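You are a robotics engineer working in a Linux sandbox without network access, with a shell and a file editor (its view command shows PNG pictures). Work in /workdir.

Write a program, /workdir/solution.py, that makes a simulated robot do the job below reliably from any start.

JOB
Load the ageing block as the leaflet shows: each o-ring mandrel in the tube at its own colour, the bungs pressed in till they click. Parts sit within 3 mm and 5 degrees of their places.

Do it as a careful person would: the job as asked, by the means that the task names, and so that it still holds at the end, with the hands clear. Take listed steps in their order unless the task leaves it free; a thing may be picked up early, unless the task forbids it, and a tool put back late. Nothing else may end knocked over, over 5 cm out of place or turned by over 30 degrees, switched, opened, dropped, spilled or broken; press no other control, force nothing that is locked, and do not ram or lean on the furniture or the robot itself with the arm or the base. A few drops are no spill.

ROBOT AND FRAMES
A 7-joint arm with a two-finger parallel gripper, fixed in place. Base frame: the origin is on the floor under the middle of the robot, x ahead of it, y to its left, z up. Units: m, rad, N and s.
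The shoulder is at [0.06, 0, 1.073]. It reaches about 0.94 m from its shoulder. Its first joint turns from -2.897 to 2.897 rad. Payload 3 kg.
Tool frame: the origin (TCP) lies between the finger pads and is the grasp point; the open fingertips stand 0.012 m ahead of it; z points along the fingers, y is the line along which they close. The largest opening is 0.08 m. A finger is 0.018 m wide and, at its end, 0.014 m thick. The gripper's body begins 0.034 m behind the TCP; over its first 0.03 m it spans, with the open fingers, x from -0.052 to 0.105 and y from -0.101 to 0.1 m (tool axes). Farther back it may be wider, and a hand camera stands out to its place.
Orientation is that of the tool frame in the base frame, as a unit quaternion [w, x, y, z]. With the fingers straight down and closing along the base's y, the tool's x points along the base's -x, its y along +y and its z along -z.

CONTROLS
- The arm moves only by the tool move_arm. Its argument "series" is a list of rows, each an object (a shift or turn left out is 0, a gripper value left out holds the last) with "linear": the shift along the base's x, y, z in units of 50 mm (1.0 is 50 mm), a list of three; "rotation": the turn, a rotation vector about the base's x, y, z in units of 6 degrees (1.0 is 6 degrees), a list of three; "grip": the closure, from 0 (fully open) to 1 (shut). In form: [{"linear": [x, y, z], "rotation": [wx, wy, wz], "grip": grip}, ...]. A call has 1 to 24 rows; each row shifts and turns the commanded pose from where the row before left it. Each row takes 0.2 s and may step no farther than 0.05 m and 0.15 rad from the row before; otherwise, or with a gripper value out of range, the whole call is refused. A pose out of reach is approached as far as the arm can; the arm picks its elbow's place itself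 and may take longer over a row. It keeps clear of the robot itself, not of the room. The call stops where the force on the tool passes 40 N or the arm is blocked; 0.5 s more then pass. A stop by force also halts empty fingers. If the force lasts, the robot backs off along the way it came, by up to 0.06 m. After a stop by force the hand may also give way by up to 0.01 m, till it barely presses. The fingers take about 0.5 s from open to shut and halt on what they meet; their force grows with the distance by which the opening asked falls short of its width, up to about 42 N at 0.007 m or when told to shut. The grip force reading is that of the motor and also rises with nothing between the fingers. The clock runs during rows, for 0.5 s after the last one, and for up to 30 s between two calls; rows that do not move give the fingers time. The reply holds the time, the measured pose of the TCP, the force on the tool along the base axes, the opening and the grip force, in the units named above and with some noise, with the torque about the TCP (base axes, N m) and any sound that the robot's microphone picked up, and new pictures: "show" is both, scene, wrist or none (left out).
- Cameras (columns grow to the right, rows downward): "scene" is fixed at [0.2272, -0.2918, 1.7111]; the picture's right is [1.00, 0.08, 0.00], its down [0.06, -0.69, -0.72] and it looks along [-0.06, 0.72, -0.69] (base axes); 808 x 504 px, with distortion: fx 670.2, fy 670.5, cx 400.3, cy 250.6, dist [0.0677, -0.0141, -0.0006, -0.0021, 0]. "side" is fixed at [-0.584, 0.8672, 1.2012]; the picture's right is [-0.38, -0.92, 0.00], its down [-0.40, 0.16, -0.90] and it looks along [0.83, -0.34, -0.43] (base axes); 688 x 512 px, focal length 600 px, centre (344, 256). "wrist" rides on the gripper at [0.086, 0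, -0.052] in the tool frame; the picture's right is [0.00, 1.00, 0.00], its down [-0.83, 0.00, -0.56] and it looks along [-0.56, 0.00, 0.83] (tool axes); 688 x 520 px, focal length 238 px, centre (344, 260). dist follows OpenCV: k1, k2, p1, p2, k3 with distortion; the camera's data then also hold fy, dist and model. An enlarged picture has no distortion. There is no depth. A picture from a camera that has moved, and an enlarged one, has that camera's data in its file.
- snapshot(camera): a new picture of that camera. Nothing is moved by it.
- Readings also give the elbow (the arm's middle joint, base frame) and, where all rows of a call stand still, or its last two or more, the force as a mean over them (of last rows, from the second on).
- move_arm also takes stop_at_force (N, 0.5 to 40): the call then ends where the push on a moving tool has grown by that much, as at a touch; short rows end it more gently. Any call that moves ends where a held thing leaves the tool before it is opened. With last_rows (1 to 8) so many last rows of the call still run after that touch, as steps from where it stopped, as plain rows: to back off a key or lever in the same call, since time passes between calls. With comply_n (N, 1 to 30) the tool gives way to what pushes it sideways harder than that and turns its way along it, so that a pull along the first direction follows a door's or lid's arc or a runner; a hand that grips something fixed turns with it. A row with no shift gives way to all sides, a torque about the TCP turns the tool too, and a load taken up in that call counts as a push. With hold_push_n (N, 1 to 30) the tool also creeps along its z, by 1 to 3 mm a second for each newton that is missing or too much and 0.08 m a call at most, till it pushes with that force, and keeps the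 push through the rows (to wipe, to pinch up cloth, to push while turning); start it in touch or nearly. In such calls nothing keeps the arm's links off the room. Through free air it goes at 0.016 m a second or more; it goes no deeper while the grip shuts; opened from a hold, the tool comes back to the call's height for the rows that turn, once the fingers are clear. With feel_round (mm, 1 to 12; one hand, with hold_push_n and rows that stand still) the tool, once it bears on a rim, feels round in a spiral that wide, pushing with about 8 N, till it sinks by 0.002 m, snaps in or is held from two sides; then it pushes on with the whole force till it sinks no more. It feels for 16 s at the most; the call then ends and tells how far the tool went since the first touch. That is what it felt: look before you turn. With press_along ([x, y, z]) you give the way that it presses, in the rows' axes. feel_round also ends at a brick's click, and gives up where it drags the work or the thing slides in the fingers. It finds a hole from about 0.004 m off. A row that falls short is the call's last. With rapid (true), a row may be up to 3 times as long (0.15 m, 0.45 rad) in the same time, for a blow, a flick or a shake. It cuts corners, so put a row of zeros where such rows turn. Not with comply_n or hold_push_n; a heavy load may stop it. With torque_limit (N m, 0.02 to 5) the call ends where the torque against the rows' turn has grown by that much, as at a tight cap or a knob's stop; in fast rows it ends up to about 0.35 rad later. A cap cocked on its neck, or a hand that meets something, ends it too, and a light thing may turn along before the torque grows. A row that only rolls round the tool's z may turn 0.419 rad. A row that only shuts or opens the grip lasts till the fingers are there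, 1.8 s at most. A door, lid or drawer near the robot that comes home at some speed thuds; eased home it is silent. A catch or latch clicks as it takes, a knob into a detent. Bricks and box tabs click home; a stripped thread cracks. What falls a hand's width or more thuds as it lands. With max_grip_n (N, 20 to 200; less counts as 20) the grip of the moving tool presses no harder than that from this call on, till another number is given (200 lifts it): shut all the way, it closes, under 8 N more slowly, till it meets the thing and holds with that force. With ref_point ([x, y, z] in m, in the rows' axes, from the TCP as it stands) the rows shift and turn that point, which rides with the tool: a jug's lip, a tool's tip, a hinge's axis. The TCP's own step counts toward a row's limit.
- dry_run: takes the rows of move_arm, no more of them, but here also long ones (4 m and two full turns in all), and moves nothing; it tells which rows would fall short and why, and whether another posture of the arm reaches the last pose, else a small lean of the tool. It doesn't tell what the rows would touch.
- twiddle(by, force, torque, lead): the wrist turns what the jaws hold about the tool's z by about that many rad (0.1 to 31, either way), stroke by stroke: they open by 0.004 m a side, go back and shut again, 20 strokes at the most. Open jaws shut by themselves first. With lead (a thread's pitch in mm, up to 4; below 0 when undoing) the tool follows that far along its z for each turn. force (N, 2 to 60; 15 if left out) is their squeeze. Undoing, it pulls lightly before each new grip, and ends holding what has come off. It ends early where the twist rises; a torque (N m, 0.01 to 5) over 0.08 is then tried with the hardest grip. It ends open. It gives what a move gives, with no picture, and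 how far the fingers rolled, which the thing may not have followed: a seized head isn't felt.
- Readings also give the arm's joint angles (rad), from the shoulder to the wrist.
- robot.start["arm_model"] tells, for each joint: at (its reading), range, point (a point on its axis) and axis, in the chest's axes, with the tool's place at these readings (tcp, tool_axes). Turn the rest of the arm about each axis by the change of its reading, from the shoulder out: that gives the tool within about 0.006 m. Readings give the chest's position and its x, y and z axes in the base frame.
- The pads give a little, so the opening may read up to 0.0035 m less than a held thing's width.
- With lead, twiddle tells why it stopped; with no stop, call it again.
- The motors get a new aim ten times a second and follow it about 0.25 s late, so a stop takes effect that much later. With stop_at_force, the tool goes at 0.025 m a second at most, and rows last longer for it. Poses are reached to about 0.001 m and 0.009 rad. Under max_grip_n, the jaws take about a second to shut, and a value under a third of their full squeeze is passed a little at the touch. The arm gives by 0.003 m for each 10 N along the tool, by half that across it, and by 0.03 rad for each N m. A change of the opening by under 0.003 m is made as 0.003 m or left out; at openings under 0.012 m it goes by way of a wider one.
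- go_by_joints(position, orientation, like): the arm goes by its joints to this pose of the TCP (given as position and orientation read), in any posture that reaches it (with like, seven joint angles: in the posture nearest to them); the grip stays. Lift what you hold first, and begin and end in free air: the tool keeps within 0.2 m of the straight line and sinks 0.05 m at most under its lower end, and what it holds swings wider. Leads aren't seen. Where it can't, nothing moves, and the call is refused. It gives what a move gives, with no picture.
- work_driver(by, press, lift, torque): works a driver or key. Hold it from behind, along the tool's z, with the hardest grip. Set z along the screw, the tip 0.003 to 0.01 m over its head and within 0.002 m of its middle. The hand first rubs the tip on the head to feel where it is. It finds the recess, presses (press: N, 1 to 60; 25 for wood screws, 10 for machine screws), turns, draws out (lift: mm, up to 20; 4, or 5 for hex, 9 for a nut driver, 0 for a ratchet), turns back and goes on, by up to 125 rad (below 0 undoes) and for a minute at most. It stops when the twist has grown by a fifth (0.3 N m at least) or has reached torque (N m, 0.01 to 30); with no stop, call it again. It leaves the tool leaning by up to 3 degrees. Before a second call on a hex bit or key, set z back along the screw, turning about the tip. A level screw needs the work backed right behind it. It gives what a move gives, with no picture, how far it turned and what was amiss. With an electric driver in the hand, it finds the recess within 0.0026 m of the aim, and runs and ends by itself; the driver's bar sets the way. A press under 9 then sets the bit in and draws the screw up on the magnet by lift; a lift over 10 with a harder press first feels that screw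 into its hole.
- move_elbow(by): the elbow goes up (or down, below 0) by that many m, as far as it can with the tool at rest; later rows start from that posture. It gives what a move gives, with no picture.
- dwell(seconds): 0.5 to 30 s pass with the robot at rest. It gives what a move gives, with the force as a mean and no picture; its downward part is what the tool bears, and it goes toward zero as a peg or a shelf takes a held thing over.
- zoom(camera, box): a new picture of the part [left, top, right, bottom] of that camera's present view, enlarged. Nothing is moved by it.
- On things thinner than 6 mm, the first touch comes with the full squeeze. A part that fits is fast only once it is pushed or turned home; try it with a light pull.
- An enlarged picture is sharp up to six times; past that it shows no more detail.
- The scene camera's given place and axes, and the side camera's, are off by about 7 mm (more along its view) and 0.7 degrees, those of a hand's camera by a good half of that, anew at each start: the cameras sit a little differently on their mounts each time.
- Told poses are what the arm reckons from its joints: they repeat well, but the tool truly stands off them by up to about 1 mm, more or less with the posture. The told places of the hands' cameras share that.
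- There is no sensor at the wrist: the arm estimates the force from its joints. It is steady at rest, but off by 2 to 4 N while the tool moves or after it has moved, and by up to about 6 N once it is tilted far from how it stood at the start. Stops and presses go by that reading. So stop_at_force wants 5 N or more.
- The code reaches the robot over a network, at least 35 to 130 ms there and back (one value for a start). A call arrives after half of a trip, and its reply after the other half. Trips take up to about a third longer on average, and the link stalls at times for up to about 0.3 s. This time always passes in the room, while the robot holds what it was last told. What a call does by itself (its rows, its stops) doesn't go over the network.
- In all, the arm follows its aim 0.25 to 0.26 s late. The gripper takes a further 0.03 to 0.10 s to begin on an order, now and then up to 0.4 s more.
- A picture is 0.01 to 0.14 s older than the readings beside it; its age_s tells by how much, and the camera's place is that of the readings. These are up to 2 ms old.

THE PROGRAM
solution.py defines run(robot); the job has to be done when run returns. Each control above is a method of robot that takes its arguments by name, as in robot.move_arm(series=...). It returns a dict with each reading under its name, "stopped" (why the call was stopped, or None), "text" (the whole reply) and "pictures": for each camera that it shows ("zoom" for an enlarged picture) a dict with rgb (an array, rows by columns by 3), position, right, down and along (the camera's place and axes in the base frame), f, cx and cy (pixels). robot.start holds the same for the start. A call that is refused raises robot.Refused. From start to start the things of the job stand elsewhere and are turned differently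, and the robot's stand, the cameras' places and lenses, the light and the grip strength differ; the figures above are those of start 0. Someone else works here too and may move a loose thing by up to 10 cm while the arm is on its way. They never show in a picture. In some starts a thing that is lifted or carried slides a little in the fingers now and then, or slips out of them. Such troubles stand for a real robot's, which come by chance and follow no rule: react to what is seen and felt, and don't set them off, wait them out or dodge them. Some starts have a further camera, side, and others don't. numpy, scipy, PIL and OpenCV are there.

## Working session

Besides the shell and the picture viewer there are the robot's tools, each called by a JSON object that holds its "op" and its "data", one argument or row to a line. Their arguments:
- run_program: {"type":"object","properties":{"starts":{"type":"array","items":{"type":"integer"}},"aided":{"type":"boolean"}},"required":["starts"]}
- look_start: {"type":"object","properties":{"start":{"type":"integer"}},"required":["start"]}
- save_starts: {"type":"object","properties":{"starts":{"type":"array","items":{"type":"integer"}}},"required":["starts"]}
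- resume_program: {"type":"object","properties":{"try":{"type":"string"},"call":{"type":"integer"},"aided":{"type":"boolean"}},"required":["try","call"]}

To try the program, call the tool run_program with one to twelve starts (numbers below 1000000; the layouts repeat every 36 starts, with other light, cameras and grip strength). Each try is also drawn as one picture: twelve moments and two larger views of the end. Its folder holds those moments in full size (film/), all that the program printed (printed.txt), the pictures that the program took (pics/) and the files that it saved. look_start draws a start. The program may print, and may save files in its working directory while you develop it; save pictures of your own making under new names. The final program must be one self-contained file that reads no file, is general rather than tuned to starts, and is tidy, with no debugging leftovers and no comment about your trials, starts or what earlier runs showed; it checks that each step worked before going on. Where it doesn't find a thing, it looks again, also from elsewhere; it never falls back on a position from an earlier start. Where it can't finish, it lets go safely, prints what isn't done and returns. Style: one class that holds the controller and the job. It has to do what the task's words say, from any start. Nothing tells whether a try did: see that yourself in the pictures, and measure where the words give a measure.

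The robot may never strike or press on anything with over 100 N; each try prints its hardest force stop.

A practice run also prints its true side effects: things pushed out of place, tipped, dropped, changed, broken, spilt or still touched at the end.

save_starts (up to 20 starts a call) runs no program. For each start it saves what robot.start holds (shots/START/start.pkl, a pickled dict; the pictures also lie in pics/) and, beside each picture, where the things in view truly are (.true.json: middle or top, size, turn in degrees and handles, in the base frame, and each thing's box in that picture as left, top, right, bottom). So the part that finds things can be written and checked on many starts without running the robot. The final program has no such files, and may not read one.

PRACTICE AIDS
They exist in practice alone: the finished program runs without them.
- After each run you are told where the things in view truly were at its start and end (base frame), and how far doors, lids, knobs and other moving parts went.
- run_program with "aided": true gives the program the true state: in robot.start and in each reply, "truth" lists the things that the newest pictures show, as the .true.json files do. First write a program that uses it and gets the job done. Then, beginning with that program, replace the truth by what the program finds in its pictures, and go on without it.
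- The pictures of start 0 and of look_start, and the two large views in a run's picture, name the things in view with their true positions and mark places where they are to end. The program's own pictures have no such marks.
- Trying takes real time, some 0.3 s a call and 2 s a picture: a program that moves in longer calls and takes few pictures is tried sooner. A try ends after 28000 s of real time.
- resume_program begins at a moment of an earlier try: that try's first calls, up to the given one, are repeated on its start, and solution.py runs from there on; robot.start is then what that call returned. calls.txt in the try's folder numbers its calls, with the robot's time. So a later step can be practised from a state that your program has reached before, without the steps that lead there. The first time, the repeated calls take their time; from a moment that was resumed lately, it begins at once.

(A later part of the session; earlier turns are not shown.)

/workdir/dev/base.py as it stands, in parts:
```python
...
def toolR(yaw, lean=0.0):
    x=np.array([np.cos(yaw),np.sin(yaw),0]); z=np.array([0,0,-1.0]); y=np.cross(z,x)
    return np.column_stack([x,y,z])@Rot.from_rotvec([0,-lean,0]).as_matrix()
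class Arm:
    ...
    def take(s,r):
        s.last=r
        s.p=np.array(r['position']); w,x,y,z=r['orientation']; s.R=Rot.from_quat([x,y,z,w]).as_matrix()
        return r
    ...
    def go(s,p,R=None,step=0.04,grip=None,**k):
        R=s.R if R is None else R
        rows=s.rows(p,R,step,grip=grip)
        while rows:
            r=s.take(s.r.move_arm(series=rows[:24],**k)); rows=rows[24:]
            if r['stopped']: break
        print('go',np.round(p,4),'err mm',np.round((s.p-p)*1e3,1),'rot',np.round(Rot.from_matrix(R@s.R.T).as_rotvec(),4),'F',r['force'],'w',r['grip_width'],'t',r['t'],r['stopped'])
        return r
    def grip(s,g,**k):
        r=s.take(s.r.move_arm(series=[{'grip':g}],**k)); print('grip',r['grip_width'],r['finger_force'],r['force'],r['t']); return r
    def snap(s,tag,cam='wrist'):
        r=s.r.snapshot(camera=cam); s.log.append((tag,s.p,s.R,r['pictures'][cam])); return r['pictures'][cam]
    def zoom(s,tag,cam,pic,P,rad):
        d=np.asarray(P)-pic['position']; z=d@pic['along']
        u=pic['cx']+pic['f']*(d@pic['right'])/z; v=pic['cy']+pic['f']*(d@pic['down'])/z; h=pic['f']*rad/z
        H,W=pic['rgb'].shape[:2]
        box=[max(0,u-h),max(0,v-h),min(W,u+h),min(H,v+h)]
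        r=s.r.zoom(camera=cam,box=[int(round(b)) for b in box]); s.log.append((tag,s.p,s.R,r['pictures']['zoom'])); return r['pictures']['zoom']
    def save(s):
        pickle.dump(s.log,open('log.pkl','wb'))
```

```bash
cd /workdir; cut -c1-250 runs/004_start0/printed.txt; ls runs/004_start0 runs/004_start0/pics | tr '\n' ' '; cat > dev/mont.py <<'E'
import sys
from PIL import Image
def mont(files,out,cols=2,w=688):
    ims=[Image.open(f).convert('RGB') if isinstance(f,str) else Image.fromarray(f) for f in files]
    ims=[i.resize((w,int(i.height*w/i.width))) if i.width!=w else i for i in ims]
    h=max(i.height for i in ims); rows=(len(ims)+cols-1)//cols
    W=Image.new('RGB',(w*cols,h*rows))
    for k,i in enumerate(ims): W.paste(i,((k%cols)*w,(k//cols)*h))
    W.save(out)
if __name__=='__main__':
    mont(sys.argv[4:],sys.argv[1],int(sys.argv[2]),int(sys.argv[3]))
E
cd runs/004_start0/pics; python3 ../../../dev/mont.py ../../../pics/a.png 2 688 002*png 003*png 004*png 005*png;  python3 ../../../dev/mont.py ../../../pics/b.png 2 688 001*png 006*png 008*png 013*png; python3 ../../../dev/mont.py ../../../pics/c.png 2 688 007*png 009*png 010*png 012*png 014*png
```

```text
go [-0.05  0.55  1.05] err mm [ 0.4  0.1 -0.2] rot [-0.0045 -0.0001 -0.0005] F [-0.2, -0.7, 1.9] w 0.0799 t 2.2 None
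t: 2.2
position: [-0.0496, 0.5501, 1.0498]
orientation: [0.001, -0.462, 0.887, 0.002]
force: [-0.2, -0.7, 1.9]
moment: [0.07, 0.06, -0.03]
grip_width: 0.0799
finger_force: 0.0
joint angles: [0.805, 0.103, 0.986, 2.054, -0.101, 1.03, 0.88]
elbow: [0.064, 0.104, 1.3831]
joints allow a turn about the tool's z of: [1.222, -5.061]
chest position: [-0.0, 0.0, 1.073]
chest axes: [[1.0, 0.0, 0.0], [0.0, 1.0, 0.0], [0.0, 0.0, 1.0]]
go [0.2 0.5 1. ] err mm [0.2 0.  0.5] rot [ 0.0054 -0.0017 -0.0005] F [0.3, -1.0, 0.5] w 0.0799 t 4.2 None
go [0.2  0.5  0.92] err mm [-0.7 -0.3  0. ] rot [-0.0044 -0.0007 -0.0009] F [-2.7, 1.1, 1.2] w 0.0799 t 5.8 None
go [0.2  0.5  0.92] err mm [ 1.1 -0.2  0.1] rot [-0.0035  0.0028  0.0051] F [0.1, 0.0, 0.8] w 0.0799 t 9.3 None
go [0.205 0.624 0.9  ] err mm [0.9 0.3 0.3] rot [0.     0.     0.0032] F [-0.8, -1.2, 0.2] w 0.0799 t 13.1 None
go [0.018 0.573 0.86 ] err mm [-0.5  0.1 -0.1] rot [-0.0019  0.0035  0.0005] F [-0.3, 0.1, 1.7] w 0.0799 t 14.9 None
go [0.304 0.499 0.86 ] err mm [ 0.1 -1.3 -0.2] rot [-0.0008 -0.0027 -0.004 ] F [-0.6, -0.6, 0.6] w 0.0799 t 17.7 None
go [0.336 0.336 0.84 ] err mm [-0.1  0.8 -0.4] rot [ 0.001  -0.0018 -0.004 ] F [-1.2, 0.2, 0.1] w 0.0799 t 19.6 None
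{'stopped': None, 'text': 'would fall short: row 1 (row 1: the arm is stretched; short by 0.019 m and 0.017 rad; no clear posture reaches the last pose from here; it does with the tool turned by [0.524, 0.0, 0.0] rad about the base axes)', 'would fal
runs/004_start0: calls.txt film film.png log.pkl pics printed.txt solution.py  runs/004_start0/pics: 000_scene.json 000_scene.png 000_side.json 000_side.png 000_wrist.json 000_wrist.png 003_wrist.json 003_wrist.png 004_zoom.json 004_zoom.png 005_zoom.json 005_zoom.png 008_zoom.json 008_zoom.png 010_zoom.json 010_zoom.png 013_wrist.json 013_wrist.png 014_zoom.json 014_zoom.png 016_wrist.json 016_wrist.png 017_zoom.json 017_zoom.png 018_zoom.json 018_zoom.png 020_wrist.json 020_wrist.png 021_zoom.json 021_zoom.png 024_wrist.json 024_wrist.png 025_zoom.json 025_zoom.png Traceback (most recent call last):
  File "/workdir/runs/004_start0/pics/../../../dev/mont.py", line 11, in <module>
    mont(sys.argv[4:],sys.argv[1],int(sys.argv[2]),int(sys.argv[3]))
    ~~~~^^^^^^^^^^^^^^^^^^^^^^^^^^^^^^^^^^^^^^^^^^^^^^^^^^^^^^^^^^^^
  File "/workdir/runs/004_start0/pics/../../../dev/mont.py", line 4, in mont
    ims=[Image.open(f).convert('RGB') if isinstance(f,str) else Image.fromarray(f) for f in files]
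         ~~~~~~~~~~^^^
    fp = builtins.open(filename, "rb")
FileNotFoundError: [Errno 2] No such file or directory: '002*png'
Traceback (most recent call last):
  File "/workdir/runs/004_start0/pics/../../../dev/mont.py", line 11, in <module>
    mont(sys.argv[4:],sys.argv[1],int(sys.argv[2]),int(sys.argv[3]))
    ~~~~^^^^^^^^^^^^^^^^^^^^^^^^^^^^^^^^^^^^^^^^^^^^^^^^^^^^^^^^^^^^
  File "/workdir/runs/004_start0/pics/../../../dev/mont.py", line 4, in mont
    ims=[Image.open(f).convert('RGB') if isinstance(f,str) else Image.fromarray(f) for f in files]
         ~~~~~~~~~~^^^
FileNotFoundError: [Errno 2] No such file or directory: '001*png'
Traceback (most recent call last):
  File "/workdir/runs/004_start0/pics/../../../dev/mont.py", line 11, in <module>
    mont(sys.argv[4:],sys.argv[1],int(sys.argv[2]),int(sys.argv[3]))
    ~~~~^^^^^^^^^^^^^^^^^^^^^^^^^^^^^^^^^^^^^^^^^^^^^^^^^^^^^^^^^^^^
  File "/workdir/runs/004_start0/pics/../../../dev/mont.py", line 4, in mont
    ims=[Image.open(f).convert('RGB') if isinstance(f,str) else Image.fromarray(f) for f in files]
         ~~~~~~~~~~^^^
FileNotFoundError: [Errno 2] No such file or directory: '007*png'
```

View /workdir/pics/a.png

```text
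The path /workdir/pics/a.png does not exist. Please provide a valid path.
```

View /workdir/pics/b.png

```text
The path /workdir/pics/b.png does not exist. Please provide a valid path.
```

View /workdir/pics/c.png

```text
The path /workdir/pics/c.png does not exist. Please provide a valid path.
```

```bash
cd /workdir/runs/004_start0/pics; M="python3 /workdir/dev/mont.py"; $M /workdir/pics/a.png 2 600 004*png 005*png 008*png 010*png;  $M /workdir/pics/b.png 2 688 003*png 013*png 016*png 024*png; $M /workdir/pics/c.png 2 688 014*png 017*png 018*png 021*png 025*png
```

```text
(no output)
```

View /workdir/pics/a.png

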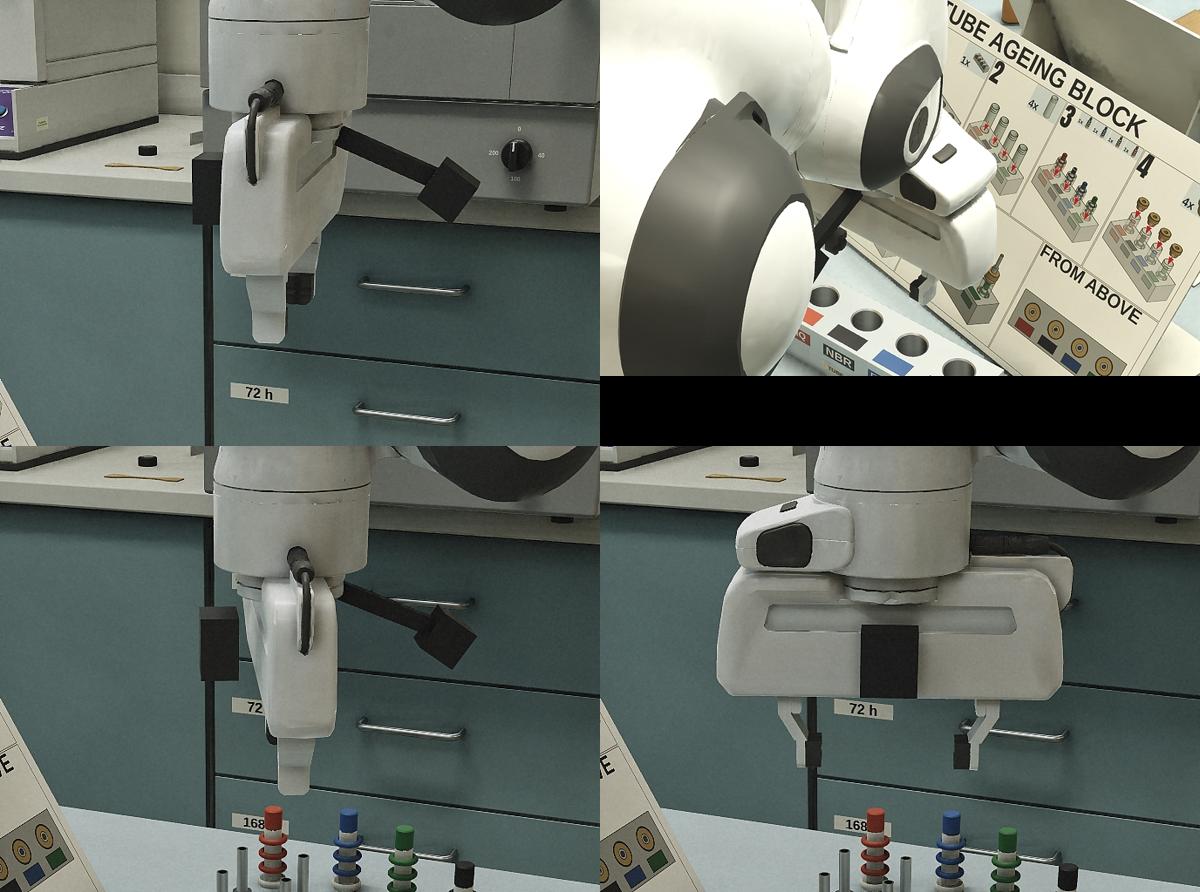

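View /workdir/pics/b.png

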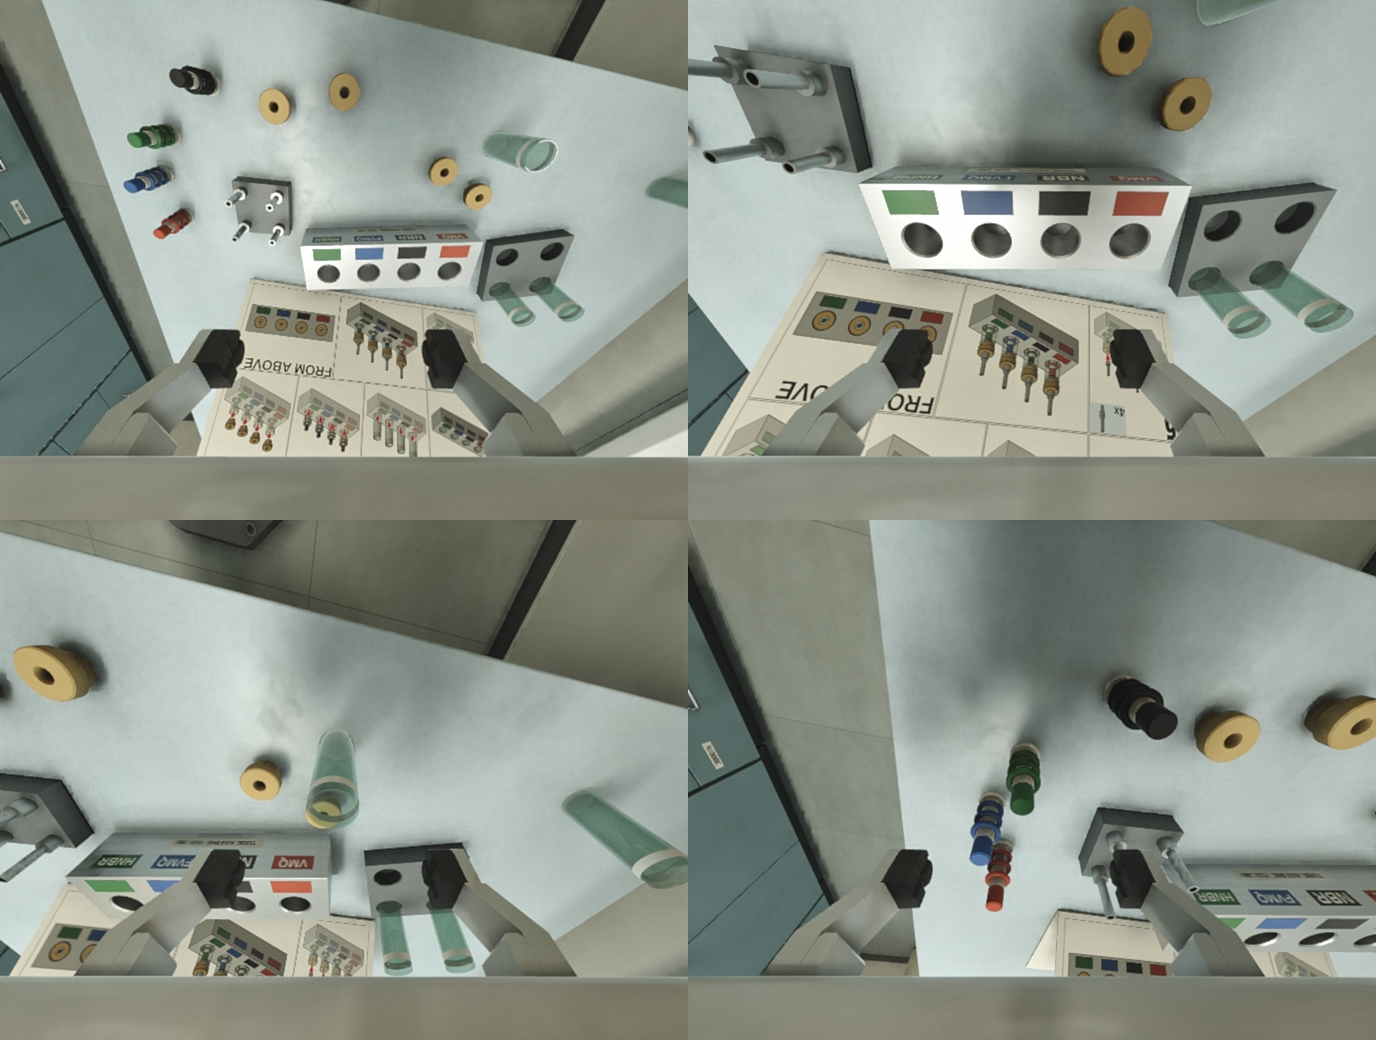

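View /workdir/pics/c.png

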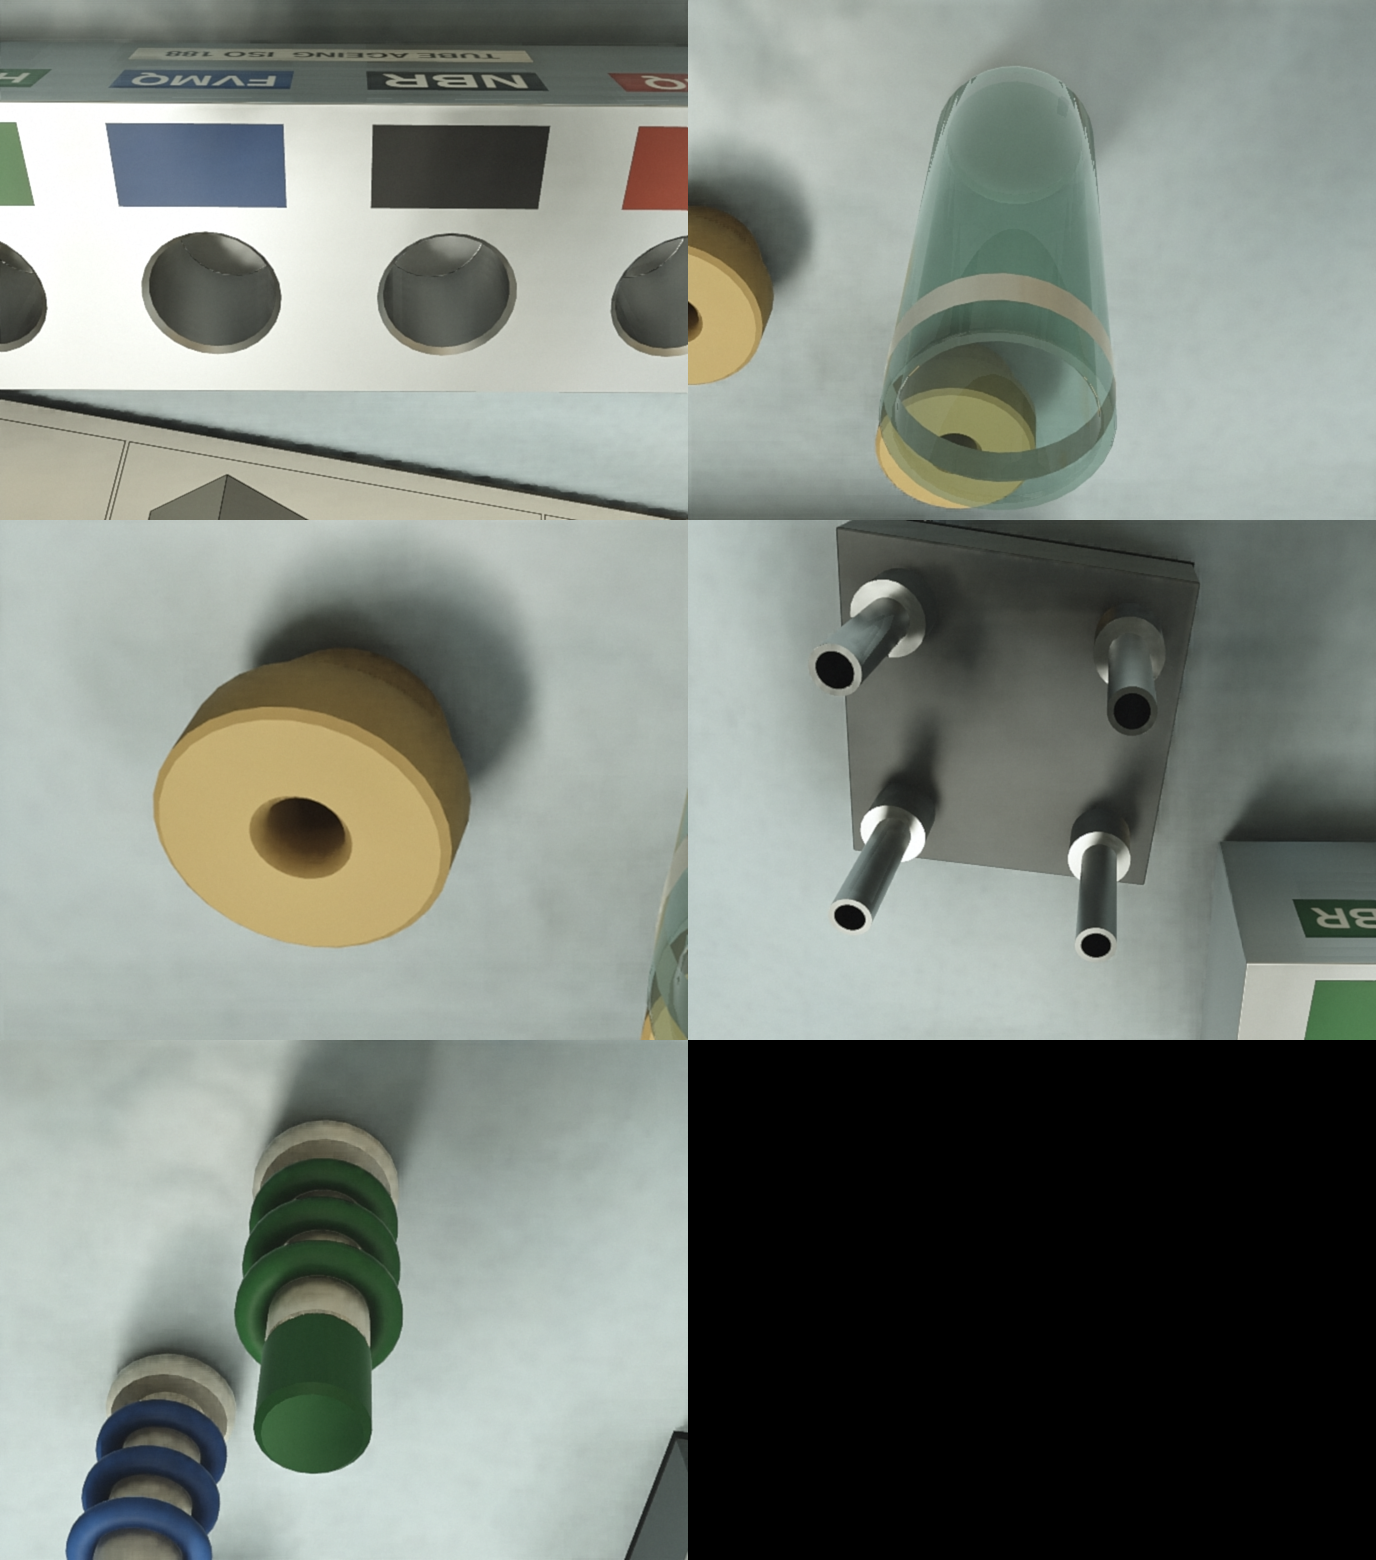

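```bash
cd /workdir; cat > dev/t1.py <<'E'
import pickle,numpy as np,cv2
L=pickle.load(open('runs/004_start0/log.pkl','rb'))
for i,(tag,p,R,pic) in enumerate(L):
    if pic['rgb'].shape[0]==520 or pic['f']<2000:
        C=np.array([pic['right'],pic['down'],pic['along']])
        print(i,tag,pic['rgb'].shape,pic['f'],pic['cx'],pic['cy'],np.round(R.T@(pic['position']-p)*1e3,1),np.round(C@R,3)[2],pic['age_s'])
# pixel convention
for a,b in ((5,6),(7,9),(10,11),(12,13)):
    A,B=L[a][3],L[b][3]
    s=B['f']/A['f']
    gb=cv2.GaussianBlur(B['rgb'].astype(np.float32).mean(2),(0,0),s*.7); ga=A['rgb'].astype(np.float32).mean(2)
    H,W=gb.shape
    u,v=np.meshgrid(np.arange(W,dtype=np.float32),np.arange(H,dtype=np.float32))
    best=[]
    for dx in np.arange(-1,1.01,.1):
      for dy in np.arange(-1,1.01,.1):
        m=cv2.remap(ga,((u-B['cx'])/s+A['cx']+dx).astype(np.float32),((v-B['cy'])/s+A['cy']+dy).astype(np.float32),cv2.INTER_CUBIC)
        best.append((np.corrcoef(m.ravel()[::7],gb.ravel()[::7])[0,1],round(dx,2),round(dy,2)))
    print(s,max(best),'expected if corner convention',-0.5+0.5/s)
E
python3 dev/t1.py
```

```text
0 over (520, 688, 3) 237.6 344.0 260.0 [ 86.9   1.2 -52. ] [-0.563 -0.001  0.826] 0.032
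1 hand (512, 688, 3) 1696.8 263.4 724.2 [ 149.7  852.7 -201.3] [-0.198 -0.88   0.432] 0.028
2 hand (507, 808, 3) 1721.2 336.6 402.8 [ 637.2 -477.2 -706.4] [-0.556  0.462  0.691] 0.033
3 hand (512, 688, 3) 1725.3 264.9 578.2 [ -79.3  862.3 -279.1] [ 0.041 -0.902  0.429] 0.037
4 hand (512, 688, 3) 1735.1 267.3 581.4 [-866.5    2.  -282. ] [ 0.901 -0.043  0.432] 0.022
5 block (520, 688, 3) 237.6 344.0 260.0 [ 86.9   1.3 -52.6] [-0.563  0.003  0.827] 0.019
6 block (520, 688, 3) 807.6 349.1 360.3 [ 86.8   1.2 -52.5] [-0.563  0.003  0.826] 0.039
7 tube (520, 688, 3) 237.6 344.0 260.0 [ 87.    1.5 -52.3] [-0.562  0.004  0.827] 0.028
8 tube (520, 688, 3) 1056.1 359.6 293.3 [ 86.8   1.4 -52.3] [-0.562  0.004  0.827] 0.047
9 bung (520, 688, 3) 1765.2 927.1 274.9 [ 86.6   1.2 -52.3] [-0.561  0.004  0.828] 0.044
10 pipe (520, 688, 3) 237.6 344.0 260.0 [ 86.    1.6 -52.5] [-0.563  0.001  0.826] 0.027
11 pipe (520, 688, 3) 772.3 431.8 393.2 [ 85.5   1.5 -52.3] [-0.563  0.001  0.827] 0.024
12 mand (520, 688, 3) 237.6 344.0 260.0 [ 86.3   1.4 -52.1] [-0.562  0.001  0.827] 0.026
13 mand (520, 688, 3) 1133.6 360.7 262.4 [ 86.4   1.5 -52.1] [-0.561  0.001  0.828] 0.022
3.3989898989898992 (np.float64(0.98914452297183), np.float64(-0.4), np.float64(-0.1)) expected if corner convention -0.35289747399702825
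7.42929292929293 (np.float64(0.9888019227253401), np.float64(-0.7), np.float64(0.1)) expected if corner convention -0.4326988443235894
3.2504208754208754 (np.float64(0.9878394705901575), np.float64(-0.4), np.float64(0.6)) expected if corner convention -0.34617376667098276
4.771043771043771 (np.float64(0.9905726136881394), np.float64(-0.3), np.float64(-0.5)) expected if corner convention -0.3952011291460833
```

```bash
cd /workdir; cat > dev/t2.py <<'E'
import json,numpy as np,cv2
def ld(n):
    d=json.load(open(f'runs/003_start0/pics/{n}.json')); d['rgb']=cv2.imread(f'runs/003_start0/pics/{n}.png'); return d
for a,b in (('001_zoom','004_zoom'),('001_zoom','003_zoom'),('001_zoom','005_zoom')):
    A,B=ld(a),ld(b)
    s=B['f']/A['f']
    gb=cv2.GaussianBlur(B['rgb'].astype(np.float32).mean(2),(0,0),s*.5); ga=A['rgb'].astype(np.float32).mean(2)
    H,W=gb.shape
    u,v=np.meshgrid(np.arange(W,dtype=np.float32),np.arange(H,dtype=np.float32))
    best=[]
    for dx in np.arange(-1,1.01,.05):
      for dy in np.arange(-1,1.01,.05):
        m=cv2.remap(ga,((u-B['cx'])/s+A['cx']+dx).astype(np.float32),((v-B['cy'])/s+A['cy']+dy).astype(np.float32),cv2.INTER_CUBIC,borderMode=cv2.BORDER_REPLICATE)
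        best.append((np.corrcoef(m.ravel()[::7],gb.ravel()[::7])[0,1],round(dx,2),round(dy,2)))
    print(s,max(best),'expected if corner convention',-0.5+0.5/s)
E
python3 dev/t2.py
cat dev/base.py > solution.py; cat >> solution.py <<'E'
def run(robot):
    a=Arm(robot)
    D=np.radians
    a.go([0.205,0.6,1.05],toolR(D(237)))
    B=np.array([0.205,0.624,0.785])
    def settle(n=3):
        for i in range(n):
            a.take(robot.dwell(seconds=0.5)); print('   ',a.last['t'],a.last['position'],a.last['orientation'],a.last['force'])
    for k,(yaw,lean,off,h) in enumerate([(237,0,[0,0],.14),(190,0,[0,0],.14),(290,0,[0,0],.14),(330,0,[-.02,-.02],.14),(150,0,[-.02,-.02],.14),(237,20,[-.04,-.06],.14),(237,-20,[0,0],.14),(237,0,[0,0],.10)]):
        a.go(B+[off[0],off[1],h],toolR(D(yaw),D(lean)))
        settle(4 if k<2 else 2)
        w=a.snap('block')
        a.zoom('block','wrist',w,B,0.11)
        if k in (0,7):
            a.zoom('hole','wrist',w,B+[0.03,-0.005,0],0.03)
    a.go([0.1,0.5,0.93],toolR(D(237)))
    for tag,P,r,ds in (('tube',[0.018,0.573,0.775],0.055,.07),('bung',[0.141,0.424,0.742],0.025,.06),('mand',[0.385,0.358,0.762],0.04,.06),('pipe',[0.274,0.464,0.775],0.03,.06)):
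        P=np.array(P)
        yaw={'tube':200,'bung':237,'mand':290,'pipe':237}[tag]
        x=toolR(D(yaw))[:,0]
        a.go([*(P[:2]+x[:2]*0.0),0.9],toolR(D(yaw)))
        a.go([*(P[:2]+x[:2]*0.0),P[2]+ds],toolR(D(yaw))); settle(2)
        w=a.snap(tag); a.zoom(tag,'wrist',w,P,r)
        a.go([*(P[:2]+x[:2]*0.06),P[2]+ds-0.02],toolR(D(yaw))); settle(2)
        w=a.snap(tag); a.zoom(tag,'wrist',w,P,r)
        a.go([*(P[:2]+x[:2]*0.06),0.9],toolR(D(yaw)))
    for g in (0,0.6,1):
        a.grip(g); settle(1)
        w=a.snap('finger'); a.zoom('finger','wrist',w,a.p,0.05 if g==0 else 0.03)
    a.save()
E
```

```text
2.267659355974474 (np.float64(0.9790335567217133), np.float64(-0.3), np.float64(-0.05)) expected if corner convention -0.2795083292899887
1.9988263771730361 (np.float64(0.9816942687801199), np.float64(-0.2), np.float64(-0.1)) expected if corner convention -0.24985321100917435
2.493728453018411 (np.float64(0.9768306740694395), np.float64(-0.3), np.float64(0.05)) expected if corner convention -0.2994970144424508
```

{"op": "run_program", "data": {
  "starts": [0],
  "aided": true
}}

```text
start 0: the program ran to its end; ended at 103 s after 109 calls; force stops 0; side effects: none; picture: runs/005_start0/film.png
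truly, at the start (base frame, m): ageing block middle [0.205, 0.624, 0.757], turned -33.0 degrees; ageing tube middle [-0.149, 0.755, 0.772], turned 0.0 degrees; ageing tube middle [0.018, 0.573, 0.772], turned -115.0 degrees; ageing tube middle [0.026, 0.82, 0.776], turned 64.0 degrees; ageing tube middle [0.084, 0.793, 0.776], turned 64.0 degrees; o-ring mandrel middle [0.413, 0.41, 0.762], turned 16.0 degrees; o-ring mandrel middle [0.257, 0.331, 0.762], turned 50.0 degrees; o-ring mandrel middle [0.385, 0.358, 0.762], turned -17.0 degrees; o-ring mandrel middle [0.336, 0.336, 0.762], turned 86.0 degrees; vent pipe middle [0.274, 0.464, 0.766], turned 49.0 degrees; vent pipe middle [0.309, 0.434, 0.766], turned 49.0 degrees; vent pipe middle [0.304, 0.499, 0.766], turned 49.0 degrees; vent pipe middle [0.339, 0.469, 0.766], turned 49.0 degrees; bored bung middle [0.087, 0.56, 0.742], turned 27.0 degrees; bored bung middle [0.141, 0.424, 0.742], turned 150.0 degrees; bored bung middle [0.062, 0.617, 0.742], turned -122.0 degrees
truly, at the end (base frame, m): ageing block middle [0.205, 0.624, 0.757], turned -33.0 degrees; ageing tube middle [-0.149, 0.755, 0.772], turned 0.0 degrees; ageing tube middle [0.018, 0.573, 0.772], turned -115.0 degrees; ageing tube middle [0.026, 0.82, 0.776], turned 64.0 degrees; ageing tube middle [0.084, 0.793, 0.776], turned 64.0 degrees; o-ring mandrel middle [0.413, 0.41, 0.762], turned 16.0 degrees; o-ring mandrel middle [0.257, 0.331, 0.762], turned 50.0 degrees; o-ring mandrel middle [0.385, 0.358, 0.762], turned -17.0 degrees; o-ring mandrel middle [0.336, 0.336, 0.762], turned 86.0 degrees; vent pipe middle [0.274, 0.464, 0.766], turned 49.0 degrees; vent pipe middle [0.309, 0.434, 0.766], turned 49.0 degrees; vent pipe middle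 [0.304, 0.499, 0.766], turned 49.0 degrees; vent pipe middle [0.339, 0.469, 0.766], turned 49.0 degrees; bored bung middle [0.087, 0.56, 0.742], turned 27.0 degrees; bored bung middle [0.141, 0.424, 0.742], turned 150.0 degrees; bored bung middle [0.062, 0.617, 0.742], turned -122.0 degrees
.2 None
    67.3 [0.1408, 0.4248, 0.8021] [0.0, -0.476, 0.88, -0.001] [0.4, -0.7, -0.3]
    68.4 [0.1408, 0.4248, 0.8021] [0.0, -0.476, 0.88, -0.001] [0.4, -0.7, -0.2]
go [0.1083 0.3737 0.782 ] err mm [ 0.5 -0.7  0.4] rot [ 0.0018  0.001  -0.004 ] F [-0.4, 0.2, 1.7] w 0.0799 t 69.8 None
    71.0 [0.1088, 0.3733, 0.7823] [0.0, -0.479, 0.878, -0.001] [-0.5, 0.1, 1.9]
    72.1 [0.1088, 0.3733, 0.7824] [0.0, -0.479, 0.878, -0.001] [-0.6, 0.1, 1.8]
go [0.1083 0.3737 0.9   ] err mm [-0.4  0.  -0.8] rot [-0.0045 -0.0002  0.0049] F [-0.7, -0.3, 1.1] w 0.0799 t 73.6 None
go [0.385 0.358 0.9  ] err mm [-1.  -0.1  0.2] rot [ 0.0016 -0.0011  0.0009] F [0.0, -0.5, 0.0] w 0.0799 t 76.6 None
go [0.385 0.358 0.822] err mm [ 0.9 -0.3 -0.1] rot [ 0.0011  0.0016 -0.0019] F [-1.1, 0.4, 0.4] w 0.0799 t 78.4 None
    79.5 [0.3859, 0.3578, 0.8219] [0.0, 0.82, -0.573, 0.001] [-1.0, 0.6, 0.3]
    80.6 [0.3859, 0.3578, 0.8219] [0.0, 0.82, -0.573, 0.001] [-1.0, 0.5, 0.4]
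go [0.4055 0.3016 0.802 ] err mm [-0.5 -0.7  0.2] rot [-0.0005  0.0028 -0.0019] F [-2.0, -0.9, 0.8] w 0.0799 t 81.9 None
    83.0 [0.405, 0.3013, 0.8024] [0.0, 0.82, -0.573, 0.001] [-2.1, -0.6, 0.8]
    84.1 [0.4049, 0.3013, 0.8023] [0.0, 0.82, -0.573, 0.001] [-2.1, -0.6, 0.7]
go [0.4055 0.3016 0.9   ] err mm [-0.1  0.2 -0.3] rot [-0.0056 -0.001  -0.0019] F [-2.1, -0.6, 0.2] w 0.0799 t 85.8 None
go [0.274 0.464 0.9  ] err mm [ 0.8  0.2 -0.4] rot [0.008  0.0021 0.0032] F [0.0, -0.7, 1.9] w 0.0799 t 88.0 None
go [0.274 0.464 0.835] err mm [-0.9  0.   0.3] rot [-0.0054  0.0016  0.0005] F [0.7, -0.3, 0.9] w 0.0799 t 89.2 None
    90.3 [0.2735, 0.4635, 0.8352] [0.001, -0.477, 0.879, 0.004] [0.5, -0.4, 0.4]
    91.4 [0.2735, 0.4636, 0.8352] [0.001, -0.477, 0.879, 0.004] [0.7, -0.5, 0.3]
go [0.2413 0.4137 0.815 ] err mm [ 0.4 -0.3 -0.2] rot [-0.0018 -0.001   0.0005] F [-0.1, 0.0, -0.4] w 0.0799 t 92.7 None
    93.8 [0.2417, 0.4138, 0.8148] [-0.001, -0.476, 0.879, 0.0] [0.2, -0.1, -0.2]
    94.9 [0.2417, 0.4138, 0.8148] [-0.001, -0.476, 0.879, 0.0] [0.3, -0.3, -0.2]
go [0.2413 0.4137 0.9   ] err mm [-0.6 -0.2  0.3] rot [-0.0018 -0.001   0.0022] F [-1.5, 0.1, 0.6] w 0.0799 t 96.4 None
grip 0.0799 0.0 [-1.5, 0.3, 0.8] 97.2
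    98.3 [0.2407, 0.4137, 0.9] [-0.001, -0.477, 0.879, 0.0] [-1.5, 0.1, 0.9]
grip 0.0319 0.0 [-1.7, 0.3, 0.9] 99.6
    100.7 [0.2407, 0.4137, 0.9] [-0.001, -0.477, 0.879, 0.0] [-1.6, 0.1, 1.0]
grip 0.0 32.3 [-1.5, 0.2, 0.9] 102.0
    103.2 [0.2407, 0.4137, 0.9] [-0.001, -0.477, 0.879, 0.0] [-1.5, 0.2, 0.9]
```

```bash
cd /workdir; head -24 runs/005_start0/printed.txt | cut -c1-200; cat > dev/t1.py <<'E'
import pickle,numpy as np,cv2
L=pickle.load(open('runs/005_start0/log.pkl','rb'))
for i,(tag,p,R,pic) in enumerate(L):
        C=np.array([pic['right'],pic['down'],pic['along']])
        print(i,tag,pic['f'],pic['cx'],pic['cy'],np.round(R.T@(pic['position']-p)*1e3,1),pic['position'],pic['along'])
for a,b in ((0,1),(1,2),(3,4),(5,6),(15,16),(16,17),(34,35),(36,37),(38,39)):
    A,B=L[a][3],L[b][3]
    s=B['f']/A['f']
    gb=cv2.GaussianBlur(B['rgb'].astype(np.float32).mean(2),(0,0),s*.7); ga=A['rgb'].astype(np.float32).mean(2)
    H,W=gb.shape
    # affine map zoom index -> full index
    M=np.array([[1/s,0,A['cx']-B['cx']/s],[0,1/s,A['cy']-B['cy']/s]],np.float32)
    M0=M.copy()
    cc,M=cv2.findTransformECC(gb,ga,M,cv2.MOTION_AFFINE,(3,200,1e-7),None,1)
    c=np.array([W/2,H/2,1])
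    print(a,b,round(s,2),round(cc,4),np.round(M@c-M0@c,2),np.round(np.diag(M)*s,4),'expected',round(-0.5+0.5/s,2))
E
python3 dev/t1.py
```

```text
go [0.205 0.6   1.05 ] err mm [-0.3 -0.1  0.4] rot [ 0.001  -0.0018  0.0022] F [0.7, -0.9, 0.4] w 0.0799 t 3.2 None
go [0.205 0.624 0.925] err mm [ 1.1 -0.1  0.3] rot [-0.0037  0.0026  0.0022] F [0.2, -1.0, 1.3] w 0.0799 t 5.4 None
    6.5 [0.2061, 0.6239, 0.9252] [0.002, -0.476, 0.879, 0.001] [0.2, -1.0, 1.1]
    7.6 [0.2061, 0.6239, 0.9253] [0.002, -0.476, 0.879, 0.001] [0.2, -1.1, 1.1]
    8.7 [0.2061, 0.6239, 0.9253] [0.002, -0.476, 0.879, 0.001] [0.2, -1.0, 1.1]
    9.8 [0.2061, 0.6239, 0.9253] [0.002, -0.476, 0.879, 0.001] [0.2, -1.1, 1.1]
go [0.205 0.624 0.925] err mm [-0.5  0.4  0.2] rot [ 0.004   0.0003 -0.0037] F [-0.3, -1.4, 0.1] w 0.0799 t 12.2 None
    13.3 [0.2046, 0.6243, 0.9252] [0.0, -0.091, 0.996, -0.003] [-0.4, -1.6, 0.3]
    14.5 [0.2046, 0.6243, 0.9252] [0.0, -0.091, 0.996, -0.003] [-0.4, -1.7, 0.3]
    15.6 [0.2046, 0.6243, 0.9252] [0.0, -0.091, 0.996, -0.003] [-0.3, -1.6, 0.4]
    16.7 [0.2046, 0.6243, 0.9252] [0.0, -0.091, 0.996, -0.003] [-0.4, -1.6, 0.2]
go [0.205 0.624 0.925] err mm [-0.9  0.4  0.6] rot [ 0.0016 -0.0011  0.0009] F [-1.1, -0.2, 1.1] w 0.0799 t 20.7 None
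    21.8 [0.2041, 0.6244, 0.9256] [0.001, 0.818, -0.575, 0.0] [-1.1, -0.2, 1.1]
    22.9 [0.2041, 0.6244, 0.9256] [0.001, 0.818, -0.575, 0.0] [-1.0, -0.2, 1.1]
go [0.185 0.604 0.925] err mm [ 0.4 -0.6 -0.6] rot [ 0.001   0.0039 -0.0016] F [-1.3, -0.4, 1.3] w 0.0799 t 25.0 None
    26.1 [0.1854, 0.6035, 0.9244] [-0.001, 0.966, -0.26, 0.001] [-1.4, -0.4, 1.0]
    27.2 [0.1854, 0.6035, 0.9244] [0.0, 0.966, -0.26, 0.002] [-1.5, -0.3, 1.2]
go [0.185 0.604 0.925] err mm [ 0.6 -0.4 -0.5] rot [-0.0039  0.001  -0.006 ] F [-0.1, -0.3, 0.4] w 0.0799 t 34.4 None
    35.5 [0.1855, 0.6037, 0.9245] [0.0, 0.257, 0.966, 0.002] [0.1, -0.1, 0.4]
    36.6 [0.1855, 0.6037, 0.9245] [0.0, 0.257, 0.966, 0.002] [-0.1, -0.2, 0.5]
go [0.165 0.564 0.925] err mm [-0.2 -0.6  0. ] rot [-0.0004  0.0009 -0.0023] F [-1.0, -0.6, -0.6] w 0.0799 t 40.1 None
    41.2 [0.1648, 0.5636, 0.9249] [0.153, -0.469, 0.866, 0.084] [-0.9, -0.7, -0.6]
    42.3 [0.1648, 0.5636, 0.9249] [0.153, -0.469, 0.866, 0.084] [-0.9, -0.8, -0.4]
go [0.205 0.624 0.925] err mm [-0.1 -0.4 -0.6] rot [ 0.0006  0.0056 -0.0078] F [0.0, -1.2, 1.2] w 0.0799 t 44.5 None
0 block 237.6 344.0 260.0 [ 86.9   1.6 -51.9] [0.1571 0.5518 0.9768] [ 0.3087  0.475  -0.8241]
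1 block 490.3 346.1 348.7 [ 86.9   1.6 -51.9] [0.1571 0.5518 0.9768] [ 0.3087  0.475  -0.8241]
2 hole 1872.2 596.1 496.4 [ 86.9   1.5 -51.9] [0.1572 0.5518 0.9768] [ 0.3087  0.475  -0.8241]
3 block 237.6 344.0 260.0 [ 87.6   0.5 -51.7] [0.1183 0.6092 0.9769] [ 0.5539  0.0987 -0.8267]
4 block 492.3 345.0 343.9 [ 87.6   0.5 -51.7] [0.1183 0.6092 0.9769] [ 0.5539  0.0987 -0.8267]
5 block 237.6 344.0 260.0 [ 85.9   0.9 -52.1] [0.2324 0.5434 0.9778] [-0.192   0.5285 -0.827 ]
6 block 488.4 348.1 349.4 [ 85.9   0.9 -52.1] [0.2324 0.5434 0.9778] [-0.192   0.5285 -0.827 ]
7 block 237.6 344.0 260.0 [ 85.2   0.2 -52. ] [0.2588 0.5606 0.9767] [-0.4848  0.2831 -0.8276]
8 block 478.9 408.5 360.8 [ 85.2   0.2 -52. ] [0.2588 0.5606 0.9767] [-0.4848  0.2831 -0.8276]
9 block 237.6 344.0 260.0 [ 87.8  -0.1 -51.9] [0.1092 0.6471 0.9765] [ 0.4891 -0.2752 -0.8277]
10 block 500.3 281.9 328.4 [ 87.8  -0.1 -51.9] [0.1092 0.6471 0.9765] [ 0.4891 -0.2752 -0.8277]
11 block 237.6 344.0 260.0 [ 86.5   1.1 -52. ] [0.1098 0.4811 0.944 ] [ 0.442   0.6815 -0.5833]
12 block 549.2 349.8 328.2 [ 86.5   1.1 -52. ] [0.1098 0.4811 0.944 ] [ 0.442   0.6815 -0.5833]
13 block 237.6 344.0 260.0 [ 86.4   1.  -52.2] [0.1694 0.5709 1.0029] [ 0.1378  0.2068 -0.9686]
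14 block 537.2 345.1 241.9 [ 86.4   1.  -52.2] [0.1694 0.5709 1.0029] [ 0.1378  0.2068 -0.9686]
15 block 237.6 344.0 260.0 [ 86.6   1.4 -52.2] [0.1566 0.5526 0.9377] [ 0.3015  0.4733 -0.8277]
16 block 413.3 350.1 293.9 [ 86.6   1.3 -52.2] [0.1567 0.5526 0.9377] [ 0.3015  0.4732 -0.8278]
17 hole 1564.1 607.3 296.2 [ 86.6   1.3 -52.2] [0.1567 0.5526 0.9377] [ 0.3015  0.4732 -0.8278]
18 tube 237.6 344.0 260.0 [ 87.1   1.1 -51.7] [-0.0641  0.5432  0.8971] [ 0.5212  0.1984 -0.83  ]
19 tube 710.1 350.0 239.1 [ 87.2   1.1 -51.7] [-0.0642  0.5432  0.8971] [ 0.5212  0.1984 -0.83  ]
20 tube 237.6 344.0 260.0 [ 87.4   1.1 -51.9] [-0.1207  0.5234  0.8763] [ 0.5302  0.1943 -0.8254]
21 tube 787.0 347.3 -43.1 [ 87.4   1.1 -51.9] [-0.1207  0.5234  0.8763] [ 0.5302  0.1943 -0.8254]
22 bung 237.6 344.0 260.0 [ 86.3   1.5 -52.4] [0.0923 0.3535 0.8546] [ 0.3079  0.4686 -0.828 ]
23 bung 1471.0 362.6 179.5 [ 86.3   1.5 -52.4] [0.0923 0.3535 0.8546] [ 0.3079  0.4685 -0.828 ]
24 bung 237.6 344.0 260.0 [ 86.4   1.5 -52.3] [0.0607 0.3016 0.8348] [ 0.305   0.472  -0.8273]
25 bung 1669.8 354.5 -463.8 [ 86.4   1.5 -52.3] [0.0607 0.3016 0.8348] [ 0.305   0.472  -0.8272]
26 mand 237.6 344.0 260.0 [ 85.6   1.2 -52. ] [0.4141 0.2771 0.874 ] [-0.192   0.5275 -0.8276]
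27 mand 922.1 345.9 205.7 [ 85.6   1.2 -52. ] [0.4141 0.2771 0.874 ] [-0.192   0.5275 -0.8276]
28 mand 237.6 344.0 260.0 [ 85.5   0.9 -52.1] [0.4334 0.2208 0.8545] [-0.1922  0.5276 -0.8275]
29 mand 1029.7 352.7 -186.3 [ 85.5   0.9 -52.1] [0.4334 0.2208 0.8545] [-0.1922  0.5276 -0.8275]
30 pipe 237.6 344.0 260.0 [ 86.6   1.2 -52. ] [0.2254 0.3912 0.8867] [ 0.3043  0.4791 -0.8233]
31 pipe 1223.4 359.4 185.3 [ 86.6   1.2 -52. ] [0.2254 0.3912 0.8867] [ 0.3043  0.4791 -0.8233]
32 pipe 237.6 344.0 260.0 [ 86.6   1.1 -52.5] [0.1935 0.3419 0.8675] [ 0.3047  0.4716 -0.8275]
33 pipe 1388.3 355.7 -344.7 [ 86.6   1.1 -52.5] [0.1935 0.3419 0.8675] [ 0.3047  0.4716 -0.8275]
34 finger 237.6 344.0 260.0 [ 86.8   1.4 -51.8] [0.1923 0.3418 0.952 ] [ 0.3048  0.4716 -0.8275]
35 finger 477.1 351.0 38.1 [ 86.8   1.4 -51.8] [0.1923 0.3418 0.952 ] [ 0.3048  0.4716 -0.8275]
36 finger 237.6 344.0 260.0 [ 86.8   1.5 -51.8] [0.1922 0.3418 0.952 ] [ 0.3047  0.4716 -0.8275]
37 finger 797.2 357.4 -110.7 [ 86.8   1.4 -51.8] [0.1923 0.3418 0.952 ] [ 0.3048  0.4716 -0.8275]
38 finger 237.6 344.0 260.0 [ 86.8   1.5 -51.8] [0.1922 0.3418 0.952 ] [ 0.3047  0.4717 -0.8275]
39 finger 797.2 357.4 -110.7 [ 86.8   1.5 -51.8] [0.1922 0.3418 0.952 ] [ 0.3047  0.4716 -0.8275]
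0 1 2.06 0.993 [-0.23 -0.29] [1.0008 1.0004] expected -0.26
1 2 3.82 0.9897 [-0.43 -0.34] [0.999  1.0004] expected -0.37
3 4 2.07 0.9922 [-0.34 -0.19] [1.0006 1.0003] expected -0.26
5 6 2.06 0.9864 [-0.19 -0.24] [1.0003 1.0005] expected -0.26
15 16 1.74 0.9956 [-0.25 -0.22] [1.0006 0.9999] expected -0.21
16 17 3.78 0.9926 [-0.35 -0.34] [0.9986 0.9993] expected -0.37
34 35 2.01 0.9919 [-0.3  -0.19] [1.0007 0.9998] expected -0.25
36 37 3.36 0.9892 [-0.37 -0.3 ] [1.0014 0.9981] expected -0.35
38 39 3.36 0.9895 [-0.35 -0.33] [0.9996 0.998 ] expected -0.35
```

```bash
cd /workdir; cat > dev/t3.py <<'E'
import pickle,numpy as np,cv2,sys
sys.path.insert(0,'dev')
from mont import mont
L=pickle.load(open('runs/005_start0/log.pkl','rb'))
pic=L[16][3]
a=np.radians(-33); ex=np.array([np.cos(a),np.sin(a),0]); ey=np.array([-np.sin(a),np.cos(a),0])
s=0.0002
u,v=np.meshgrid(np.arange(-680,680)*s,np.arange(250,-250,-1)*s)
P=np.array([0.205,0.624,0.785])+u[...,None]*ex+v[...,None]*ey
d=P-pic['position']; z=d@pic['along']
U=pic['cx']+pic['f']*(d@pic['right'])/z-.5; V=pic['cy']+pic['f']*(d@pic['down'])/z-.5
o=cv2.remap(pic['rgb'],U.astype(np.float32),V.astype(np.float32),cv2.INTER_CUBIC)
for k in range(-130,131,10):
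    cv2.line(o,(680+k*5,0),(680+k*5,12),(255,0,255),1)
    if k%20==0: cv2.putText(o,str(k),(670+k*5,26),0,.4,(255,0,255))
for k in range(-40,41,10):
    cv2.line(o,(0,250-k*5),(12,250-k*5),(255,0,255),1); cv2.putText(o,str(k),(14,254-k*5),0,.4,(255,0,255))
cv2.imwrite('pics/a.png',o[...,::-1])
mont([L[i][3]['rgb'] for i in (19,21,25,29,33,17,35,37,39)],'pics/b.png',3,500)
E
python3 dev/t3.py
```

```text
(no output)
```

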